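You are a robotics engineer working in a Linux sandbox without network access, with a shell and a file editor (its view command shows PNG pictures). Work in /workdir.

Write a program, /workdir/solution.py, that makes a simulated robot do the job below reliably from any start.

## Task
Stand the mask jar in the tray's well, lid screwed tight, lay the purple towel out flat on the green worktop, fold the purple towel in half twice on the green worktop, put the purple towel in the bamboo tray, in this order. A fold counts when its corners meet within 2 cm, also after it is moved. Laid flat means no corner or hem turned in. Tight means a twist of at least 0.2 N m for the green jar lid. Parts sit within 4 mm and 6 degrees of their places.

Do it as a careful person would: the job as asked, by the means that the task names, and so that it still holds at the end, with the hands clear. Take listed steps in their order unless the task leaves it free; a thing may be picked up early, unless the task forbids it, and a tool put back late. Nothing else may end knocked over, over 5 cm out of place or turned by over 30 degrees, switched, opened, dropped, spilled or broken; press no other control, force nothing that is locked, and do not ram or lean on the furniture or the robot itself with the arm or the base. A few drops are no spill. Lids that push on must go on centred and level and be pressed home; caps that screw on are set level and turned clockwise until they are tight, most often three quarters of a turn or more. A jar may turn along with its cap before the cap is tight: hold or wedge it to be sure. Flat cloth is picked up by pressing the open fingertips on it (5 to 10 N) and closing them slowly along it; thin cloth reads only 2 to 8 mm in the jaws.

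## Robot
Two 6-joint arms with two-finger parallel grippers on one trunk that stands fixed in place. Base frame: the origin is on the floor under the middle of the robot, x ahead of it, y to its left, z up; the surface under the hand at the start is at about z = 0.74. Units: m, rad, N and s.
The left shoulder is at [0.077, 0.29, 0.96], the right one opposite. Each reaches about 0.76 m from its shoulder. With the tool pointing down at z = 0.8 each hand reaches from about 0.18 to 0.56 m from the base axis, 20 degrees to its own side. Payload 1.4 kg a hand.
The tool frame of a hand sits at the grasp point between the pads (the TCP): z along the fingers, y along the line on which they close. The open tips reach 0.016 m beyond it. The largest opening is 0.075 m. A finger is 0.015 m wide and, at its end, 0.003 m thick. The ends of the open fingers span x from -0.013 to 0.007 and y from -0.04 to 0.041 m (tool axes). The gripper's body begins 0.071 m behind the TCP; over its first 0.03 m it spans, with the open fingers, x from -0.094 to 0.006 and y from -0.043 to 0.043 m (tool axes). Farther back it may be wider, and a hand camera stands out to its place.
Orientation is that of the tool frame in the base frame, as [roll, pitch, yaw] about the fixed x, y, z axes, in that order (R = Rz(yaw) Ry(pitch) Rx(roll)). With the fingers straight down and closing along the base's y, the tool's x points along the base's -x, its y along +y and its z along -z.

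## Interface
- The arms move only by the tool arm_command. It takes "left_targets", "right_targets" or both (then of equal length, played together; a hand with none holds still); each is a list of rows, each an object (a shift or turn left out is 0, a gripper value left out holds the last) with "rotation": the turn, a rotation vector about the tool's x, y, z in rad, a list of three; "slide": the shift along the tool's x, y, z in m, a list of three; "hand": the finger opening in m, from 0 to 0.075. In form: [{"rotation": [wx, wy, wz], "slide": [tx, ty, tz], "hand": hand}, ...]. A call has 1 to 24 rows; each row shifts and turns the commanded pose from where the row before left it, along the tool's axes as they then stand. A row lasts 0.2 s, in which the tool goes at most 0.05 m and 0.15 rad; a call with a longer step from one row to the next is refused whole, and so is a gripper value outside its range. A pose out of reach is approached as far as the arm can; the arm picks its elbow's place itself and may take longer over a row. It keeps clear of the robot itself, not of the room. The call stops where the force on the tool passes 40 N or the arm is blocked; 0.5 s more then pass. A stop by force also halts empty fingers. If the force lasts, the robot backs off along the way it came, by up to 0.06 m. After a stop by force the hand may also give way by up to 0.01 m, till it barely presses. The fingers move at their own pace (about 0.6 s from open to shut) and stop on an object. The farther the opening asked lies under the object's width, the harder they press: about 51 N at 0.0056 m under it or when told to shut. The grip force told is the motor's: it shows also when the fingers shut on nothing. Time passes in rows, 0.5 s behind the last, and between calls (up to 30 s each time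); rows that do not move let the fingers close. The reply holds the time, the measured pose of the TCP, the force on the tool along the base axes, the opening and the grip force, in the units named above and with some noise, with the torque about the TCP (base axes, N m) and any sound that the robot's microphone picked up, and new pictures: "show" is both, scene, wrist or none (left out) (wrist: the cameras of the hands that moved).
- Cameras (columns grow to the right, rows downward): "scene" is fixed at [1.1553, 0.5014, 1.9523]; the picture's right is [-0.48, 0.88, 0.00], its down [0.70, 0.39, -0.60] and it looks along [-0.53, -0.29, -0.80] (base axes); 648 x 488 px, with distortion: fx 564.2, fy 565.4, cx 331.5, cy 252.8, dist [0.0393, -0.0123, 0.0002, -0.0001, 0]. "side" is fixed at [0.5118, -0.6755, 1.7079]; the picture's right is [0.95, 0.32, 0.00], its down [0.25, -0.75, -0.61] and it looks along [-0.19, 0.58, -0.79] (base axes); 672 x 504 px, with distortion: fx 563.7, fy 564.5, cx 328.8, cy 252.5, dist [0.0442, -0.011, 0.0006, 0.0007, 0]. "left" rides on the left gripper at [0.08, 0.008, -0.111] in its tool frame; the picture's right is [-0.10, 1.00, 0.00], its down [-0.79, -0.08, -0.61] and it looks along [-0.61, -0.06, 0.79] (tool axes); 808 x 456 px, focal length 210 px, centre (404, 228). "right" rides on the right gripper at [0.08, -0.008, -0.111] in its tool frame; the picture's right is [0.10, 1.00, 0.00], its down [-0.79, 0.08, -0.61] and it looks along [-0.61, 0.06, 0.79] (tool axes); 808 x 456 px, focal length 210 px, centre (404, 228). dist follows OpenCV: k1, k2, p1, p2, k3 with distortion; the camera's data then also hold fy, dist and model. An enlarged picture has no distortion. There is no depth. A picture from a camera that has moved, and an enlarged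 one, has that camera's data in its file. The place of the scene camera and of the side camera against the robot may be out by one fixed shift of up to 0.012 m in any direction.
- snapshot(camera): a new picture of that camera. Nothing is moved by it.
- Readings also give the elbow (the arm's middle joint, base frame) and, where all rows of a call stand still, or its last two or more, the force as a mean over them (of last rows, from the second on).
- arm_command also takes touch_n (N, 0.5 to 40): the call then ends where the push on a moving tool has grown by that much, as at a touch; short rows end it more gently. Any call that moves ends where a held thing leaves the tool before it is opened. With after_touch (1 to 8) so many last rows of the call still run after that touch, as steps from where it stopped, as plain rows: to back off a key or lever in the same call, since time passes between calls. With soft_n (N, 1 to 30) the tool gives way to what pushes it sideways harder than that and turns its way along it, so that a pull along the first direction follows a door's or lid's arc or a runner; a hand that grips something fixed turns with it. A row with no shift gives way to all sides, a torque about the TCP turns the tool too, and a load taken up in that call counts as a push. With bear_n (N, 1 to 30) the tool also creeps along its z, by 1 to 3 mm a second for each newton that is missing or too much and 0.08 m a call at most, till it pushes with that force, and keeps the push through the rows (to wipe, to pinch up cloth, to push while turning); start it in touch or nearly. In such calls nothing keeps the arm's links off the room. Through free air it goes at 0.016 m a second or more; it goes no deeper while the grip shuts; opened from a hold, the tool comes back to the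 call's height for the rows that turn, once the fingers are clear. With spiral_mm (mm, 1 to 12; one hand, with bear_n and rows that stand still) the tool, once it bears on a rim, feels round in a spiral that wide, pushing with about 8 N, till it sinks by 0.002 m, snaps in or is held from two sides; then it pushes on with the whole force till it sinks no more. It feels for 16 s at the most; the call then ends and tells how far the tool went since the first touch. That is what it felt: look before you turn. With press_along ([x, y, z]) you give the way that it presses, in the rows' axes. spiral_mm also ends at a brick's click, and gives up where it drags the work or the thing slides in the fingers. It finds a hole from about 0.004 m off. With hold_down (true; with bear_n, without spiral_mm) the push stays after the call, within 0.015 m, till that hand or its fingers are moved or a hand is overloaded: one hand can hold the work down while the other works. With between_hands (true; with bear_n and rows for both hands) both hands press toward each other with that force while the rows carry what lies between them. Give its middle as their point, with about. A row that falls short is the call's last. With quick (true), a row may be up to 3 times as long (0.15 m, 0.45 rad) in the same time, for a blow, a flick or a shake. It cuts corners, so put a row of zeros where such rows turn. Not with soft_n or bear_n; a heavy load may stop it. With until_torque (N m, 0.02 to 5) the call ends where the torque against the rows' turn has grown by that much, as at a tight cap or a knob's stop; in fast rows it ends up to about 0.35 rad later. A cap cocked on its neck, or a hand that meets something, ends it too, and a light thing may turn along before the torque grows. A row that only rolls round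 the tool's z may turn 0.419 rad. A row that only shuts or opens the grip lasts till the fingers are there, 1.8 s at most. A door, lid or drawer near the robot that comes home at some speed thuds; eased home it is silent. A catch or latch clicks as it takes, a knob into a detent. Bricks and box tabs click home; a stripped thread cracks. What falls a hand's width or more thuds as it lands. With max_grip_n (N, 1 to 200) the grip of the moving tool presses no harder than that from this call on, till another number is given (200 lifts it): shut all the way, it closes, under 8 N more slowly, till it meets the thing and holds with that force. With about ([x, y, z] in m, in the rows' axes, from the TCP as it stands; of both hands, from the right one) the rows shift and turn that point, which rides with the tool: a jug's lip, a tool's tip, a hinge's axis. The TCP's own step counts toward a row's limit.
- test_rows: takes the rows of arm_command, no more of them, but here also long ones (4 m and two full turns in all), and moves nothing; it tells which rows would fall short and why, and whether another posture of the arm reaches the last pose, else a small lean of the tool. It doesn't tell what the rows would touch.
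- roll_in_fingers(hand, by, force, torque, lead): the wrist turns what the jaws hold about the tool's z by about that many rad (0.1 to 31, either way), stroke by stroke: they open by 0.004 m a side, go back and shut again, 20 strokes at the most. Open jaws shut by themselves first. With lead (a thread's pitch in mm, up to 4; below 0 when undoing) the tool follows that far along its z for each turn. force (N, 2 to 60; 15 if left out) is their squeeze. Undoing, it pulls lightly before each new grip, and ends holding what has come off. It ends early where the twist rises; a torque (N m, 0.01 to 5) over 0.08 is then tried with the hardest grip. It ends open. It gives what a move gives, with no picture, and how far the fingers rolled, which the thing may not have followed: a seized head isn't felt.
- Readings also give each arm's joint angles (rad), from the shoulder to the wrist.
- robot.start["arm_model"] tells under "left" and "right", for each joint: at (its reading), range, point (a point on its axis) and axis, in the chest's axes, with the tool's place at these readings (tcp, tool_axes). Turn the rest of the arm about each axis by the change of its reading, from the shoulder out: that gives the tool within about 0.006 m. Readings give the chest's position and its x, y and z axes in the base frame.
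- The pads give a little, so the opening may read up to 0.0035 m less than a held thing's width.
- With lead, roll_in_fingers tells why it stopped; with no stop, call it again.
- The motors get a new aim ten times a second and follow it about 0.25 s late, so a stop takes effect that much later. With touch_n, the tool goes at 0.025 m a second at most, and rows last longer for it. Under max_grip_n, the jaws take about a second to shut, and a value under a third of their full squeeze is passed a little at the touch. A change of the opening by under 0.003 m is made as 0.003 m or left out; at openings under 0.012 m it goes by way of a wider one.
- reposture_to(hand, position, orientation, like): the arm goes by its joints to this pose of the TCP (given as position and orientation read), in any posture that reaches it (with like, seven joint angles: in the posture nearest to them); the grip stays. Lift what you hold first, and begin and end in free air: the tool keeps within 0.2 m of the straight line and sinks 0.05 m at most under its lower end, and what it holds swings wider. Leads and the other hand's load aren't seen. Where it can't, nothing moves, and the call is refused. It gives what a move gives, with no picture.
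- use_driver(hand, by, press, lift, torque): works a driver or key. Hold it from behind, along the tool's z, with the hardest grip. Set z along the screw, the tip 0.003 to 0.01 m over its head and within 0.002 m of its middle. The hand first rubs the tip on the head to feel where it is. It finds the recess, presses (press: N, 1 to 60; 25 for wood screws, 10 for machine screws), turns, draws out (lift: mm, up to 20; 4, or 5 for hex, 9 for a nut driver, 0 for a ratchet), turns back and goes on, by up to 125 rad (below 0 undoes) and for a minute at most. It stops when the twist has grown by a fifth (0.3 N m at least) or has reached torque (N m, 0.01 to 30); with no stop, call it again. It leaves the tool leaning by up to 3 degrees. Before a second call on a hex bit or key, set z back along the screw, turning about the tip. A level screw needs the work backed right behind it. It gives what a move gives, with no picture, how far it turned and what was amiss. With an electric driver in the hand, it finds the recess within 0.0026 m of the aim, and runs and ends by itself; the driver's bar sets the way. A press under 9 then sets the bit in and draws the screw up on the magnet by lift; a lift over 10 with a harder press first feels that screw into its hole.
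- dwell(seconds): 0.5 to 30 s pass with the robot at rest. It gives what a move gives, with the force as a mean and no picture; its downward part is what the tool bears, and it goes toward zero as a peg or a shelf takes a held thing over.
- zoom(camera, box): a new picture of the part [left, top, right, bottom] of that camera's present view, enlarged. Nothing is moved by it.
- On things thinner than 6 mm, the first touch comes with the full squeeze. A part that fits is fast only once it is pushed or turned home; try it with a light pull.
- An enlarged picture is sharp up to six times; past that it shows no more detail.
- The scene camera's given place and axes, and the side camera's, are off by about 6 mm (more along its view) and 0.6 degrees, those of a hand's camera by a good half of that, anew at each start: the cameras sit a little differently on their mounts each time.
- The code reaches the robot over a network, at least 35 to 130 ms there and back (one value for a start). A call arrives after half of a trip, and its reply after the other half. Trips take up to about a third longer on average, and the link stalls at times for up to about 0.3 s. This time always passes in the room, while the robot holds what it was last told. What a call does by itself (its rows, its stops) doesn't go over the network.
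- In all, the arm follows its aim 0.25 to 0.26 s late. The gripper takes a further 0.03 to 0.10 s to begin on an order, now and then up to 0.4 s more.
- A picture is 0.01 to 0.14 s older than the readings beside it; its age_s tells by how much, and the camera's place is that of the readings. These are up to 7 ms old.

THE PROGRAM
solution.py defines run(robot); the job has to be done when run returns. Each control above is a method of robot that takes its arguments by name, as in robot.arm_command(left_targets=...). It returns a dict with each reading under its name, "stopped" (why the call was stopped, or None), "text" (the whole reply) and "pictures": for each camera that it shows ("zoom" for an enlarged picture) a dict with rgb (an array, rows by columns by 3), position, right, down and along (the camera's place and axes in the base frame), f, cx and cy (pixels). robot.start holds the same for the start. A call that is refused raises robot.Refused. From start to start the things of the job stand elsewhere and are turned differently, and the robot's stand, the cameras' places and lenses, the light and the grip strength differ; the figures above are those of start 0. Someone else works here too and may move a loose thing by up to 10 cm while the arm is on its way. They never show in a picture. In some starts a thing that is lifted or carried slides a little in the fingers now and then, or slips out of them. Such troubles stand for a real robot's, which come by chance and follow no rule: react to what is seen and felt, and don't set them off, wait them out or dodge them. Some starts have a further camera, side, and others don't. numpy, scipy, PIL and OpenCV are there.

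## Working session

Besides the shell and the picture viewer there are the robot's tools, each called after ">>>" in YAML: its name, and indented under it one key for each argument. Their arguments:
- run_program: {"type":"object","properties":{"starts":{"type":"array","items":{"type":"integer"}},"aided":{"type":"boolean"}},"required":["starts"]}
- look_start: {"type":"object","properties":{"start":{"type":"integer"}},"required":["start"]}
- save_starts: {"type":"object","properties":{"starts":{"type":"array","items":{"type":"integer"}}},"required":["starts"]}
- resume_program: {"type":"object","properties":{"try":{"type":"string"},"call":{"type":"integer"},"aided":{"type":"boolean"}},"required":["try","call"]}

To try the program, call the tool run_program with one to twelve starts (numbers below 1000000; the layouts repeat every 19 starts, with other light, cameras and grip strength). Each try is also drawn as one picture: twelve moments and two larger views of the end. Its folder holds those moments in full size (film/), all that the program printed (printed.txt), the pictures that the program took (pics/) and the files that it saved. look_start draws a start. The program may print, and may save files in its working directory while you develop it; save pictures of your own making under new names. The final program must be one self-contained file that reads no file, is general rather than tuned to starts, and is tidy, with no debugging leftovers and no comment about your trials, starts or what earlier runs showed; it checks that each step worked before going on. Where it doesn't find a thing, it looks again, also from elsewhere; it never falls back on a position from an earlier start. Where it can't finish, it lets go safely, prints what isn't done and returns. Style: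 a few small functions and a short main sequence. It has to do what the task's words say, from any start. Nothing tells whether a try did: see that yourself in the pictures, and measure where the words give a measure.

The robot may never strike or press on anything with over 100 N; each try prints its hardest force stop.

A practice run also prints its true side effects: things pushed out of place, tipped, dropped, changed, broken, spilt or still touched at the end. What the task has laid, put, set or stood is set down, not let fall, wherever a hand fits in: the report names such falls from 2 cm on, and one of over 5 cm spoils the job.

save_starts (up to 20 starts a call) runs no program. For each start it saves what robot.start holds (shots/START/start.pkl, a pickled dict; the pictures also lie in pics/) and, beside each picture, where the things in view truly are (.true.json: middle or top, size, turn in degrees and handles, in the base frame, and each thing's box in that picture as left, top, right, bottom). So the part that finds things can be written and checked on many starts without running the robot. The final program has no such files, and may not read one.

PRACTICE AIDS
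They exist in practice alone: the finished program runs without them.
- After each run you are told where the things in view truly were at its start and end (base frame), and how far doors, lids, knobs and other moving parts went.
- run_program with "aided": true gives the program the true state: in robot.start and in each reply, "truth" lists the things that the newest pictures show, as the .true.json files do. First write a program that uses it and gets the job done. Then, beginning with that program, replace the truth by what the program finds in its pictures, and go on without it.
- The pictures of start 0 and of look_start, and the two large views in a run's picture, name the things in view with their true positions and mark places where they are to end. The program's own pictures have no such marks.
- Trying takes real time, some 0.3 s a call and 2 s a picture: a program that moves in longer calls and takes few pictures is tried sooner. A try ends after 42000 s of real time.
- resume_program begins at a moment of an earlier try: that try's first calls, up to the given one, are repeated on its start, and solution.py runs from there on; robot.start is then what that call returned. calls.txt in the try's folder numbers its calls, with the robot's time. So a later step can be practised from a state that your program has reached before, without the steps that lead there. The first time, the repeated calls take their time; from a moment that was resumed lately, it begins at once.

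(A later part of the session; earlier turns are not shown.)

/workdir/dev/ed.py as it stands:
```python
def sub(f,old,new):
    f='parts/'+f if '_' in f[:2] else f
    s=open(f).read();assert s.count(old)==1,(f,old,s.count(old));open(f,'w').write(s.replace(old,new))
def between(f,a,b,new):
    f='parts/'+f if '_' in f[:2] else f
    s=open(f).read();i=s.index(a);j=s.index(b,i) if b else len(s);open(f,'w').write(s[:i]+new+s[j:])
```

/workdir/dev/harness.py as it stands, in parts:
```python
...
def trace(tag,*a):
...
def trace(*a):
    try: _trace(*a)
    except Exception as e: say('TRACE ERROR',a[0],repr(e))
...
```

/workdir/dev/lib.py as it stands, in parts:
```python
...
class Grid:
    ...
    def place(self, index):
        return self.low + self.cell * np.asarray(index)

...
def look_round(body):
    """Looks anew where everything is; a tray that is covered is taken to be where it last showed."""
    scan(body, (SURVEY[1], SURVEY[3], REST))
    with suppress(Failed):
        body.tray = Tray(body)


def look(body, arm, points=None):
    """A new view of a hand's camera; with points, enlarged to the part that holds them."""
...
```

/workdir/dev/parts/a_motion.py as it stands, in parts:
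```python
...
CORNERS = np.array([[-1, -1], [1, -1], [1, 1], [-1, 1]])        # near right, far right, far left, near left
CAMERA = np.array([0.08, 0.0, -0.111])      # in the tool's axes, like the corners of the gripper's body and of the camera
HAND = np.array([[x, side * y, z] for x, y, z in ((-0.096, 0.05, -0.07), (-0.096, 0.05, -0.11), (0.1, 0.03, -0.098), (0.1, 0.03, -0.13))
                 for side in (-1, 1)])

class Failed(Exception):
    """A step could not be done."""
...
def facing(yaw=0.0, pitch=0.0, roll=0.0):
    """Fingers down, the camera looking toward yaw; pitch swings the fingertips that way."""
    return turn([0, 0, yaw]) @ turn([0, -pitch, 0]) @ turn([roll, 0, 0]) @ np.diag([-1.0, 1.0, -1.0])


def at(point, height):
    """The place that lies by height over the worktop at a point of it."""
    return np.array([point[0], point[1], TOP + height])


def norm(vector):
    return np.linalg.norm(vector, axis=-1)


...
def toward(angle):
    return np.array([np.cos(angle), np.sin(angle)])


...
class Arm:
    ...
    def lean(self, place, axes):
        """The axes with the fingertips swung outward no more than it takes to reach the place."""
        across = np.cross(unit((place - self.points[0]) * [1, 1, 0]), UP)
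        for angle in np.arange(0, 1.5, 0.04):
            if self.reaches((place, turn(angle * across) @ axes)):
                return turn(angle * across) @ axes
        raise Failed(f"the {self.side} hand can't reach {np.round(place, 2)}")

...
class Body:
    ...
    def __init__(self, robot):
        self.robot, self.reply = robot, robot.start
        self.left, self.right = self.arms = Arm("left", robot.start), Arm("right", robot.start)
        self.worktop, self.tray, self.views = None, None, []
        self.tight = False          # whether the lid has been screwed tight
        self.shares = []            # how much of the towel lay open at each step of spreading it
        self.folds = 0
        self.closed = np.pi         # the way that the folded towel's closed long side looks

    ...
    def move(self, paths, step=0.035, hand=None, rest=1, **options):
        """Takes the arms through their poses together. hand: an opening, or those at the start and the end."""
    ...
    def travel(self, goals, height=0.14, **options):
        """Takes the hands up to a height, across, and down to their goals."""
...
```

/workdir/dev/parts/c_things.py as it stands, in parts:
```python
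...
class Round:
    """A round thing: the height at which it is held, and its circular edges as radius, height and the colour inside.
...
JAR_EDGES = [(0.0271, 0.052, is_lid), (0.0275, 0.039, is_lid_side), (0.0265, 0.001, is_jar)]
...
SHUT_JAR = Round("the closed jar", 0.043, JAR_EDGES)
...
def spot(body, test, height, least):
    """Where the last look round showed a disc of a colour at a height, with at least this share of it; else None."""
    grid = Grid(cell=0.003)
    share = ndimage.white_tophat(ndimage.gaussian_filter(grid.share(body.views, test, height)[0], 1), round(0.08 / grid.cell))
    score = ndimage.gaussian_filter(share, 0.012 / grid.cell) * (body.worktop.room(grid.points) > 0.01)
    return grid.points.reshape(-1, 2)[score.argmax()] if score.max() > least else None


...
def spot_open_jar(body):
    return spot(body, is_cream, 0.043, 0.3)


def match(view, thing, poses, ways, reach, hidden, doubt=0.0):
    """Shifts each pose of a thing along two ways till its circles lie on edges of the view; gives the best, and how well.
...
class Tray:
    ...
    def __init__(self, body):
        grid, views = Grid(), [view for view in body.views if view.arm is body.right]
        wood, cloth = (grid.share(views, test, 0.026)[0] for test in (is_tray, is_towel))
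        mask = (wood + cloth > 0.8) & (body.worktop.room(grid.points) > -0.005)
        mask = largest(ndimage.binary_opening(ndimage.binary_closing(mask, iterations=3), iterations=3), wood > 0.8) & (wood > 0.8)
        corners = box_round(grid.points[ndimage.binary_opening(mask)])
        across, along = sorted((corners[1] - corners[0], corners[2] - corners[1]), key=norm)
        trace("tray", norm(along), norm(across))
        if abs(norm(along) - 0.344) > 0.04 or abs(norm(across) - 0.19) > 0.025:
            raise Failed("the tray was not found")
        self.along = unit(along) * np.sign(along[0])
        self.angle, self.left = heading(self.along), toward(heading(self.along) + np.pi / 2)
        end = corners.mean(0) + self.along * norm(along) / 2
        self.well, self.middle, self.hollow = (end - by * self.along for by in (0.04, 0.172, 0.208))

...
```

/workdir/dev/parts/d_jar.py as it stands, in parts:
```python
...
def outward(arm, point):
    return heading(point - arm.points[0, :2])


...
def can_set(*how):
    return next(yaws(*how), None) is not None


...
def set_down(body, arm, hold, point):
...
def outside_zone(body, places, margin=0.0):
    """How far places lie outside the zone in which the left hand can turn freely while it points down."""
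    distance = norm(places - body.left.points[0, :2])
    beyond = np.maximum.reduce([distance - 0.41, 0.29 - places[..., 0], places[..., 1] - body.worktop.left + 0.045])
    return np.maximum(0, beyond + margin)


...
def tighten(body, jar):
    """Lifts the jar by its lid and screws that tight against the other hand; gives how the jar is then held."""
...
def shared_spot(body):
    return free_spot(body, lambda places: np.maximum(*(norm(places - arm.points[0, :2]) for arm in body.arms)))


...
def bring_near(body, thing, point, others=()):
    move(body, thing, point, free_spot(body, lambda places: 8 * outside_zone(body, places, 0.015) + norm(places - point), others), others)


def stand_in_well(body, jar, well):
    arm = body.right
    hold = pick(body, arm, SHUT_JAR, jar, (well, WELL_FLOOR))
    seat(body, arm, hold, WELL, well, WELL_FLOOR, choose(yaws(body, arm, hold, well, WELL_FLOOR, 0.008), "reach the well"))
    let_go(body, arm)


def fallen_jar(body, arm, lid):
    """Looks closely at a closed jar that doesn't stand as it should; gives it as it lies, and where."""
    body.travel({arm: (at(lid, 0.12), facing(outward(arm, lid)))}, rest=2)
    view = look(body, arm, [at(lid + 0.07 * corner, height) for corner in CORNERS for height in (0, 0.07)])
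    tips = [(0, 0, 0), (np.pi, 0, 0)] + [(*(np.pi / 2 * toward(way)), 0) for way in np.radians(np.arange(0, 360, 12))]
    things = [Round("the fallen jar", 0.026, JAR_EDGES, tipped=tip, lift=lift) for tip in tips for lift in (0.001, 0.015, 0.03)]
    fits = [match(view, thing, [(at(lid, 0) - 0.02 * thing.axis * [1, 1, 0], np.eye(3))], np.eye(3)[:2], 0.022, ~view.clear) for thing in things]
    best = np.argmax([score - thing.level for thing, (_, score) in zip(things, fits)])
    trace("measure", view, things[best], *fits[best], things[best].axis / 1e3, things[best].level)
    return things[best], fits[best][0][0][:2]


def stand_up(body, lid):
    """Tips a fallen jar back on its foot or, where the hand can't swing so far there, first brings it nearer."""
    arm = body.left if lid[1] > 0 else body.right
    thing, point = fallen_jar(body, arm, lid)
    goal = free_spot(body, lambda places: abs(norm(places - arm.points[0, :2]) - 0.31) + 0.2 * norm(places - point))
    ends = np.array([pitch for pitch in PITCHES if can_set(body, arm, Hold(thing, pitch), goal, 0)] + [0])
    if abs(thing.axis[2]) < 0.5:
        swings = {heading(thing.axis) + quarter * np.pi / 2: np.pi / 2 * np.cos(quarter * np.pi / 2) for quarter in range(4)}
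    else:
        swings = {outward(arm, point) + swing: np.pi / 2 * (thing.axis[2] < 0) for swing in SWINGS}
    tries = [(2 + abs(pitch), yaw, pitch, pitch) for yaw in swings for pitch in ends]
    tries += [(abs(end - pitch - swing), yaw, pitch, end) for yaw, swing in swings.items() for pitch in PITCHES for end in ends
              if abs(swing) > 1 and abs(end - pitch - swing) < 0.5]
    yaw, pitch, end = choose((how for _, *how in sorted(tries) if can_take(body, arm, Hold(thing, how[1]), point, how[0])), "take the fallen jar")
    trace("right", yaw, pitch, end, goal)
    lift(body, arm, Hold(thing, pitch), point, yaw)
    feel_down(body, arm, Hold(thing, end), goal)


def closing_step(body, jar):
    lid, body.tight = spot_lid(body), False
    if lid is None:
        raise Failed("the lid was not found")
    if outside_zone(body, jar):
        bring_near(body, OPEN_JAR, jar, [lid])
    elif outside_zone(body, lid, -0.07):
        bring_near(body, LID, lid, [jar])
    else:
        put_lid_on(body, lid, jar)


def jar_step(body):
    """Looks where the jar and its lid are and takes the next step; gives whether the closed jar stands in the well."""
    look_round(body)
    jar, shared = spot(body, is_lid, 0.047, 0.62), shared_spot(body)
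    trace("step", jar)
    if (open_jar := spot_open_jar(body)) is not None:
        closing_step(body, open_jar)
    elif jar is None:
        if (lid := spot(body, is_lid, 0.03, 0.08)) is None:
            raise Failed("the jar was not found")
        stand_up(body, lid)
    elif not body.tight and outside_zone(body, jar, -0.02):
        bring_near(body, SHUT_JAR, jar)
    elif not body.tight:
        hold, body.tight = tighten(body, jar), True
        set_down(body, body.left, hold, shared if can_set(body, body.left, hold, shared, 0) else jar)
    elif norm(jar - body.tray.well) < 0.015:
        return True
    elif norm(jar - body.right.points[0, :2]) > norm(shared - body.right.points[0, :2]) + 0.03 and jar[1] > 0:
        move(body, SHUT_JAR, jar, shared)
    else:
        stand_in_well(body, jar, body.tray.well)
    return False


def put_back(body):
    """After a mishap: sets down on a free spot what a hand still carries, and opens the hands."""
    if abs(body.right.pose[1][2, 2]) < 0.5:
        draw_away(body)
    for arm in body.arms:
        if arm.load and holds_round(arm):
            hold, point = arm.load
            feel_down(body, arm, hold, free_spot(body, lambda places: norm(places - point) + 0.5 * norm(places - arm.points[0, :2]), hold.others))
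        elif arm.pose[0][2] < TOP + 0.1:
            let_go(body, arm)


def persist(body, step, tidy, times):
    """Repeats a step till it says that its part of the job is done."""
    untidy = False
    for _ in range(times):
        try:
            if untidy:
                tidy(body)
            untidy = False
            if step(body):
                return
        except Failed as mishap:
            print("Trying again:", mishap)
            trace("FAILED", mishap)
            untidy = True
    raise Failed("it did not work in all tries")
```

```bash
cd /workdir; for s in 83 84 85 86 87; do echo == $s; sed -n '/DROP/,$p' runs/092_start$s/dev.txt | grep -v ' tray ' | cut -c1-200; cat runs/092_start$s/printed.txt | tail -3 | cut -c1-200; done; echo == 88; head -40 runs/092_start88/dev.txt | grep -v ' tray '; sed -n 1,110p dev/harness.py
```

```text
== 83
DROP [550. 200.]
76 step [518. 196.] TRUE [546.3 199.6  27. ] 89
76 pick the closed jar 0 1.13
79 measure [m6] the closed jar [529.2 188.7   0. ] -0.03588 0.75
82 at l [530 186 55] [0.0 -0.0 1.13] Fz 0.2 gap 75.1 [528.4 186.9  53. ]
FAILED the fingers missed the closed jar
wall 146.6307532787323 137.0
== 84
DROP [380. 280.]
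68 step None TRUE [379.6 280.2  27. ] 89
71 measure [m6] the fallen jar [376.9 279.1   0. ] 0.11 [-1.  -0.1  0. ] 0.027
73 right 0.10 0.72 -0.72 [370. 280.]
73 pick the fallen jar 0.72 0.10
  ! 74 arm_command ["left hand out of reach, approached as far as the arm can: row 8 (row 8: the arm would meet the robot's body; short by 0.01 m and 0.0 rad)"]
74 FAILED a hand was stopped on its way
84 step [353. 274.] TRUE [379.6 280.2  27. ] 89
84 pick the closed jar 0 -0.08887
87 measure [m7] the closed jar [340.5 276.5   0. ] 0.003471 0.46
FAILED the closed jar isn't where it was seen
wall 174.4457597732544 153.8
Trying again: a hand was stopped on its way
== 85
DROP [550. -20.]
69 step [524.   1.] TRUE [542.  -22.2  27. ] 89
69 pick the closed jar 0.48 -0.57
72 measure [m6] the closed jar [515.2   3.5   0. ] 0.0136 0.52
FAILED the closed jar isn't where it was seen
wall 153.6008903980255 136.0
== 86
DROP [550. -70.]
67 step [533. -35.] TRUE [548.9 -63.1  27. ] 89
67 pick the closed jar 0.48 -0.77
70 measure [m6] the closed jar [526.5 -38.8   0. ] 0.01049 0.56
FAILED the closed jar isn't where it was seen
wall 154.11520743370056 133.3
== 87
DROP [430. 250.]
89 step None TRUE [428.8 245.1  27. ] 89
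92 measure [m8] the fallen jar [425.9 243.7   0. ] 0.11 [-1.   0.1  0. ] 0.027
92 right 6.18 0.84 -0.72 [370. 270.]
92 pick the fallen jar 0.84 6.18
95 measure [m9] the fallen jar [426.9 244.2   0. ] 0.16 0.97
98 at l [419 244 33] [0.83 -0.08 -0.1] Fz 0.2 gap 75.0 [418.2 245.1  32.2]
117 step [371. 271.] TRUE [370.3 272.   24. ] 0
117 pick the closed jar 0 -0.09304
120 measure [m10] the closed jar [369.5 271.    0. ] 0.18 0.94
123 at l [368 272 52] [0.0 -0.0 -0.1] Fz -0.7 gap 75.0 [367.5 271.2  53. ]
FAILED the left hand can't reach [0.3 0.3 0.8]
wall 254.17907524108887 211.6
== 88
12 pick the jar 0 0.13
15 measure [m1] the jar [475.2 348.5   0. ] 0.26 0.81
18 at l [472 347 33] [-0.0 0.0 0.13] Fz 0.2 gap 75.0 [473.3 348.2  32. ]
23 hold [m2] the jar [452.5 359.   20.3] 0.13 -0.004071 [-3.6  0.  32.7]
25 down -0.0006524
56 FAILED the left hand can't reach [0.3 0.4 0.8]
84 FAILED the left hand can't reach [0.3 0.4 0.8]
112 FAILED the left hand can't reach [0.3 0.4 0.8]
140 FAILED the left hand can't reach [0.3 0.4 0.8]
FAILED it did not work in all tries
wall 103.52554202079773 85.7


import pickle, os, time
np.set_printoptions(suppress=True, precision=1, linewidth=200)
OUT = open('dev.txt', 'w')
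def say(*a):
    print(*a, file=OUT, flush=True)
class Counting:
    def __init__(s, r): s.watch = 0; s.r = r; s.n = 0; s.truth = {}; s.note(r.start)
    def note(s, reply):
        for t in reply.get('truth') or []: s.truth[t['name']] = t
    def __getattr__(s, k):
        f = getattr(s.r, k)
        if k in ('start', 'Refused'): return f
        def g(**kw):
            if k=='arm_command' and 'show' not in kw and getattr(s,'watch',0): kw['show']='wrist'
            s.n += 1; reply = f(**kw); s.note(reply)
            odd = [l[:300] for l in reply['text'].split('\n') if not l.startswith(('left_', 'right_', 'chest', 't:', 'left joints allow', 'right joints allow', 'stops so far', 'picture'))]
            if odd and k not in ('snapshot', 'zoom', 'test_rows'): say('  !', s.n, k, odd)
            return reply
        return g
def save_state(b, **extra):
    st = dict(arms=[{k: v for k, v in a.__dict__.items() if k not in('reply','load')} for a in b.arms], top=b.worktop.numbers, n=b.robot.n, truth=b.robot.truth,
              extra={**getattr(b, 'extra', {}), **extra}, model=b.start0, job={k:getattr(b,k) for k in('tight','shares','folds','closed')}, tray=b.tray.__dict__)
    b.extra = st['extra']
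    pickle.dump(st, open(f'state_{b.robot.n}.pkl', 'wb')); pass
def begin(robot, state=None):
    r = Counting(robot)
    if state is None:
        b = Body(r); b.start0 = {k: v for k, v in robot.start.items() if k != 'pictures'}; b.views = survey(b)
        keep_all('views',b.views)
        T = r.truth; c = T.get('green worktop', {}).get('top'); w = b.worktop
        b.extra = {}
        if c:
            mid = np.array([w.far - .305 - .003, (w.left + w.right) / 2 + .001]); b.extra['gauge'] = (np.array(c[:2]), mid, w.numbers[0])
        save_state(b); return b
    st = pickle.load(open(state, 'rb')); b = Body.__new__(Body); b.robot = r; r.n = st['n']; r.truth = {**st['truth'], **r.truth}
    b.left, b.right = b.arms = Arm.__new__(Arm), Arm.__new__(Arm)
    for a, d in zip(b.arms, st['arms']): a.__dict__.update(d)
    b.worktop = Worktop(st['top']); b.extra = st['extra']; b.start0 = st['model']; b.reply = robot.start
    if 'left_position' in robot.start: b.take(robot.start)
    b.__dict__.update(st.get('job') or dict(tight=b.extra.get('tight',True),shares=[],folds=0,closed=np.pi))
    if 'tray' in st: b.tray=Tray.__new__(Tray);b.tray.__dict__.update(st['tray'])
    return b
def mine(b, p):
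    c, mid, yaw = b.extra['gauge']; p = np.array(p, float); out = p.copy()
    out[..., :2] = (p[..., :2] - c + mid) @ turn([0, 0, yaw])[:2, :2].T; return out
def true_of(b, name, key='centre'): return mine(b, b.robot.truth[name][key])
def keep(name, v):
    d = dict(rgb=v.rgb, focal=v.focal, centre=v.centre, place=v.place, axes=v.axes, colour=v.arm.colour, arm=v.arm.side if v.arm else None)
    pickle.dump(d, open(name + '.view', 'wb'))
def tell(b, arm, tag=''):
    r = b.reply; s = arm.side
    say(b.robot.n, tag, 't', r['t'], 'p', (arm.pose[0] - TOP * UP) * 1e3, 'F', r.get(s + '_mean force', r[s + '_wrist_force']), 'Tq', r[s + '_wrist_torque'], 'gap', r[s + '_finger_gap'], r[s + '_grip_force'], 'miss', (arm.measured[0] - arm.aim[0]) * 1e3)
def box(c,r,h): return np.array([[c[0]+i*r,c[1]+j*r,TOP+k*h] for i in(-1,1) for j in(-1,1) for k in(0,1)])
def towel(b,tag=''):
    t=b.robot.truth['purple towel'];c=mine(b,t['own_corners'])
    say('   towel',tag,((c-TOP*UP)*1e3).round().astype(int).tolist(),'top',round(t['top_z']-TOP,3),'open',t['lies_open'],'sides',norm(c-np.roll(c,-1,0))*1e3,{k:v for k,v in t.items() if k not in('name','centre','corners','top_z','own_corners','lies_open','box')})
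    return c
def shot(b,name,cam='scene'):
    r=b.robot.snapshot(camera=cam);cv2.imwrite(name+'.png',r['pictures'][cam]['rgb'][...,::-1])
def pinch0(b,spots,opening=.04,depth=.004,rows=5):
    b.move({a:[(at(p,.06),F)] for a,(p,F) in spots.items()},hand=opening,rest=0)
    b.move({a:[(at(p,.03),F),(at(p,depth),F)] for a,(p,F) in spots.items()},rest=2,step=.015)
    for a in spots: tell(b,a,'pressed')
    b.send({a:[{'hand':h} for h in np.linspace(opening,0,rows+1)[1:].tolist()]+[{}] for a in spots},show='wrist')
    for a in spots: tell(b,a,'shut')
def depth(a,p,force): return force*norm(np.array(p[:2])-a.points[1][:2])**2/60
def pinch1(b,spots,opening=.05,force=8,layers=1,grip=30,above=.06):
    h=.018+.003*layers
    b.move({a:[(at(p,above),F)] for a,(p,F) in spots.items()},hand=opening,rest=0)
    b.move({a:[(at(p,h+.012),F),(at(p,h-depth(a,p,force)),F)] for a,(p,F) in spots.items()},rest=1,step=.015)
    for a in spots: tell(b,a,'pressed')
    b.send({a:[{'hand':0},{}] for a in spots},max_grip_n=grip)
    for a in spots: tell(b,a,'shut')
def fold1(b,c):
    L,R=b.arms;far={R:c[1,:2],L:c[2,:2]}
    P={a:far[a]+[-.033,-a.sign*.014] for a in b.arms}
    F=lambda a:facing(-a.sign*np.pi/2)
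    pinch1(b,{a:(P[a],F(a)) for a in b.arms},opening=.045)
    yc=(P[L][1]+P[R][1])/2
    def both(*path,**k): return b.move({a:[(at([x if x else P[a][0],yc+a.sign*.208 if x else P[a][1]],h),F(a)) for x,h in path] for a in b.arms},**k)
    both((0,.04),(.48,.2),(.52,.31),step=.03,rest=2)
    both((.44,.26),(.31,.13),step=.03,rest=1);shot(b,'f1a');c=towel(b)
    free={R:c[0,:2],L:c[3,:2]}
    def fin(*path,**k): return b.move({a:[(at(free[a]+[dx,-a.sign*.011],h),F(a)) for dx,h in path] for a in b.arms},**k)
    fin((-.11,.105),(-.065,.06),(-.048,.035),(-.048,.012),step=.02);shot(b,'f1b');towel(b);tell(b,L);tell(b,R)
    fin((-.014,.012),step=.006,hand=(.004,.07));tell(b,L);tell(b,R)
    fin((-.014,.06),(-.06,.16));shot(b,'f1c');return towel(b,'FOLD1')
def spread(c): return "spread %.0f"%(max(norm(c[i,:2]-c[j,:2]) for i in range(4) for j in range(i))*1e3)
def purple(v): return norm(v.tint-[-.54,-.78])<.35
def rect_of(b,views,h=.008):
    g=Grid();m=largest(g.share(views,lambda v:purple(v)&(v.beside_hand()>0),h)[0]>.3)
    r=cv2.minAreaRect((g.points[m]*1e3).astype(np.float32));p=cv2.boxPoints(r)/1e3
    say('rect',(p*1e3).round().tolist());return p
def scoop_pose(arm,point,way,tilt,h,opening=OPEN,flip=1):
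    F=facing(heading(way)-flip*np.pi/2,0,flip*tilt)
    low=-np.sign(F[2,1])
    return at(point,h)-F@[0,low*(opening/2+.003),TIP],F
def crease_pose(pin,way,gap,tilt,h,flip=1):
    F=facing(heading(way)-flip*np.pi/2,0,flip*tilt)
    return at(pin,h)-F@[0,flip*(gap/2+.0015),TIP],F
def crease_grip(b,arm,e,way,D=.05,t0=.15,t1=.15,force=7,flip=1,n=14):
    pin=e+D*way;h=.012-depth(arm,pin,force)
    b.go(arm,crease_pose(pin,way,OPEN,t0,.07,flip),hand=OPEN,rest=0)
    b.go(arm,crease_pose(pin,way,OPEN,t0,.035,flip),crease_pose(pin,way,OPEN,t0,h,flip),step=.012);tell(b,arm,'pressed')
    gaps=np.linspace(OPEN,.018,n+1)[1:]
    rows,arm.aim=arm.rows_to([crease_pose(pin,way,g,t,h,flip) for g,t in zip(gaps,np.linspace(t0,t1,n+1)[1:])])
    for r,g in zip(rows,gaps): r['hand']=float(g)
    b.send({arm:rows});tell(b,arm,'narrow')
```

```bash
cd /workdir/dev; cat > /tmp/e.py <<'EOF'
from ed import *
A='parts/a_motion.py';D='parts/d_jar.py';C='parts/c_things.py'
sub(A,'''        """The axes with the fingertips swung outward no more than it takes to reach the place."""''','''        """The axes with the fingertips swung outward or inward no more than it takes to reach the place."""''')
sub(A,"for angle in np.arange(0, 1.5, 0.04):","for angle in np.r_[0:1.5:0.04, -0.04:-0.8:-0.04]:")
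sub(A,'''HAND = np.array([[x, side * y, z] for x, y, z in ((-0.096, 0.05, -0.07), (-0.096, 0.05, -0.11), (0.1, 0.03, -0.098), (0.1, 0.03, -0.13))
                 for side in (-1, 1)])''','''HAND = np.array([[x, side * y, z] for side in (-1, 1) for x, y, z in (
    (-0.096, 0.05, -0.07), (-0.096, 0.05, -0.11), (0.1, 0.03, -0.098), (0.1, 0.03, -0.13), (-0.08, 0.03, -0.24))])''')
sub(A,"like the corners of the gripper's body and of the camera","like the corners of the gripper's body, camera and wrist")
sub(A,'''        self.tight = False ''','''        self.troubled = False       # whether the last step went wrong
        self.tight = False ''')
between(D,'def fallen_jar(','def stand_up(','''def closer_look(body, arm, lid):
    """Looks closely at a closed jar that may have fallen; gives it as it stands or lies, and where."""
    body.travel({arm: (at(lid, 0.12), facing(outward(arm, lid)))}, rest=2)
    view = look(body, arm, [at(lid + 0.07 * corner, height) for corner in CORNERS for height in (0, 0.07)])
    tips = [(0, 0, 0), (np.pi, 0, 0)] + [(*(np.pi / 2 * toward(way)), 0) for way in np.radians(np.arange(0, 360, 12))]
    things = [Round("the fallen jar", 0.026, JAR_EDGES, tipped=tip, lift=lift) for tip in tips for lift in (0.001, 0.015, 0.03)]
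    fits = [match(view, thing, [(at(lid, 0) - 0.02 * thing.axis * [1, 1, 0], np.eye(3))], np.eye(3)[:2], 0.022, ~view.clear) for thing in things]
    best = np.argmax([score - thing.level for thing, (_, score) in zip(things, fits)])
    trace("measure", view, things[best], *fits[best], things[best].axis / 1e3, things[best].level)
    return things[best], fits[best][0][0][:2]


''')
sub(D,'''def stand_up(body, lid):
    """Tips a fallen jar back on its foot or, where the hand can't swing so far there, first brings it nearer."""
    arm = body.left if lid[1] > 0 else body.right
    thing, point = fallen_jar(body, arm, lid)
''','''def stand_up(body, arm, thing, point):
    """Tips a fallen jar back on its foot or, where the hand can't swing so far there, first brings it nearer."""
''')
sub(D,'''def closing_step(''','''def standing_jar(body):
    """Where the closed jar stands. If it has fallen, it is put right, and None is given."""
    jar = spot(body, is_lid, 0.047, 0.62)
    if jar is not None and not body.troubled:
        return jar
    if (lid := spot(body, is_lid, 0.035, 0.08)) is None:
        raise Failed("the jar was not found")
    arm = body.left if lid[1] > 0 else body.right
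    thing, point = closer_look(body, arm, lid)
    body.troubled = thing.axis[2] < 0.5 or thing.level > 0.03
    return stand_up(body, arm, thing, point) if body.troubled else point


def closing_step(''')
between(D,'def jar_step(','def put_back(','''def placing_step(body, jar):
    shared = shared_spot(body)
    if not body.tight and outside_zone(body, jar, -0.02):
        bring_near(body, SHUT_JAR, jar)
    elif not body.tight:
        hold, body.tight = tighten(body, jar), True
        set_down(body, body.left, hold, shared if can_set(body, body.left, hold, shared, 0) else jar)
    elif norm(jar - body.right.points[0, :2]) > norm(shared - body.right.points[0, :2]) + 0.03 and jar[1] > 0:
        move(body, SHUT_JAR, jar, shared)
    else:
        stand_in_well(body, jar, body.tray.well)


def jar_step(body):
    """Looks where the jar and its lid are and takes the next step; gives whether the closed jar stands in the well."""
    look_round(body)
    if (jar := spot_open_jar(body)) is not None:
        closing_step(body, jar)
    elif (jar := standing_jar(body)) is not None:
        trace("step", jar)
        if body.tight and norm(jar - body.tray.well) < 0.015:
            return True
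        placing_step(body, jar)
    return False


''')
sub(D,'''            untidy = True
''','''            untidy = body.troubled = True
''')
sub(C,'''        trace("tray", norm(along), norm(across))
''','')
sub('harness.py',"for k in('tight','shares','folds','closed')","for k in('tight','shares','folds','closed','troubled')")
sub('harness.py',"    b.__dict__.update(st.get('job')","    b.troubled=False\n    b.__dict__.update(st.get('job')")
EOF
python3 /tmp/e.py 2>&1 || PYTHONPATH=. python3 /tmp/e.py; cat ed.py; grep -h "measure.*closed jar\|measure.*the lid\|measure.*the jar \|measure.*well" ../runs/09[02]_start*/dev.txt | awk '{print $4,$5, $(NF-1), $NF}' | grep -v "\]" | sort -k3 -g | head -30
```

```text
Traceback (most recent call last):
  File "/tmp/e.py", line 1, in <module>
    from ed import *
ModuleNotFoundError: No module named 'ed'
def sub(f,old,new):
    f='parts/'+f if '_' in f[:2] else f
    s=open(f).read();assert s.count(old)==1,(f,old,s.count(old));open(f,'w').write(s.replace(old,new))
def between(f,a,b,new):
    f='parts/'+f if '_' in f[:2] else f
    s=open(f).read();i=s.index(a);j=s.index(b,i) if b else len(s);open(f,'w').write(s[:i]+new+s[j:])
the jar -0.20 0
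the lid -0.18 0.03585
the closed -0.14 0.76
the closed -0.14 0.78
the closed -0.12 0.80
the closed -0.11 0.73
the closed -0.11 0.80
the closed -0.11 0.81
the closed -0.10 0.81
the closed -0.07469 0.70
the closed -0.07111 0.69
the closed -0.06885 0.69
the closed -0.06659 0.68
the closed -0.06326 0.69
the closed -0.06324 0.67
the jar -0.03937 1.00
the closed -0.03588 0.75
the jar -0.03092 1.00
the jar -0.02674 1.00
the jar -0.007768 1.00
the jar -0.007595 1.00
the jar -0.006845 1.00
the jar 0.0004915 1.00
the closed 0.003471 0.46
the jar 0.004109 1.00
the jar 0.007382 1.00
the closed 0.01049 0.56
the closed 0.0136 0.52
the closed 0.01593 0.68
the jar 0.01846 1.00
```

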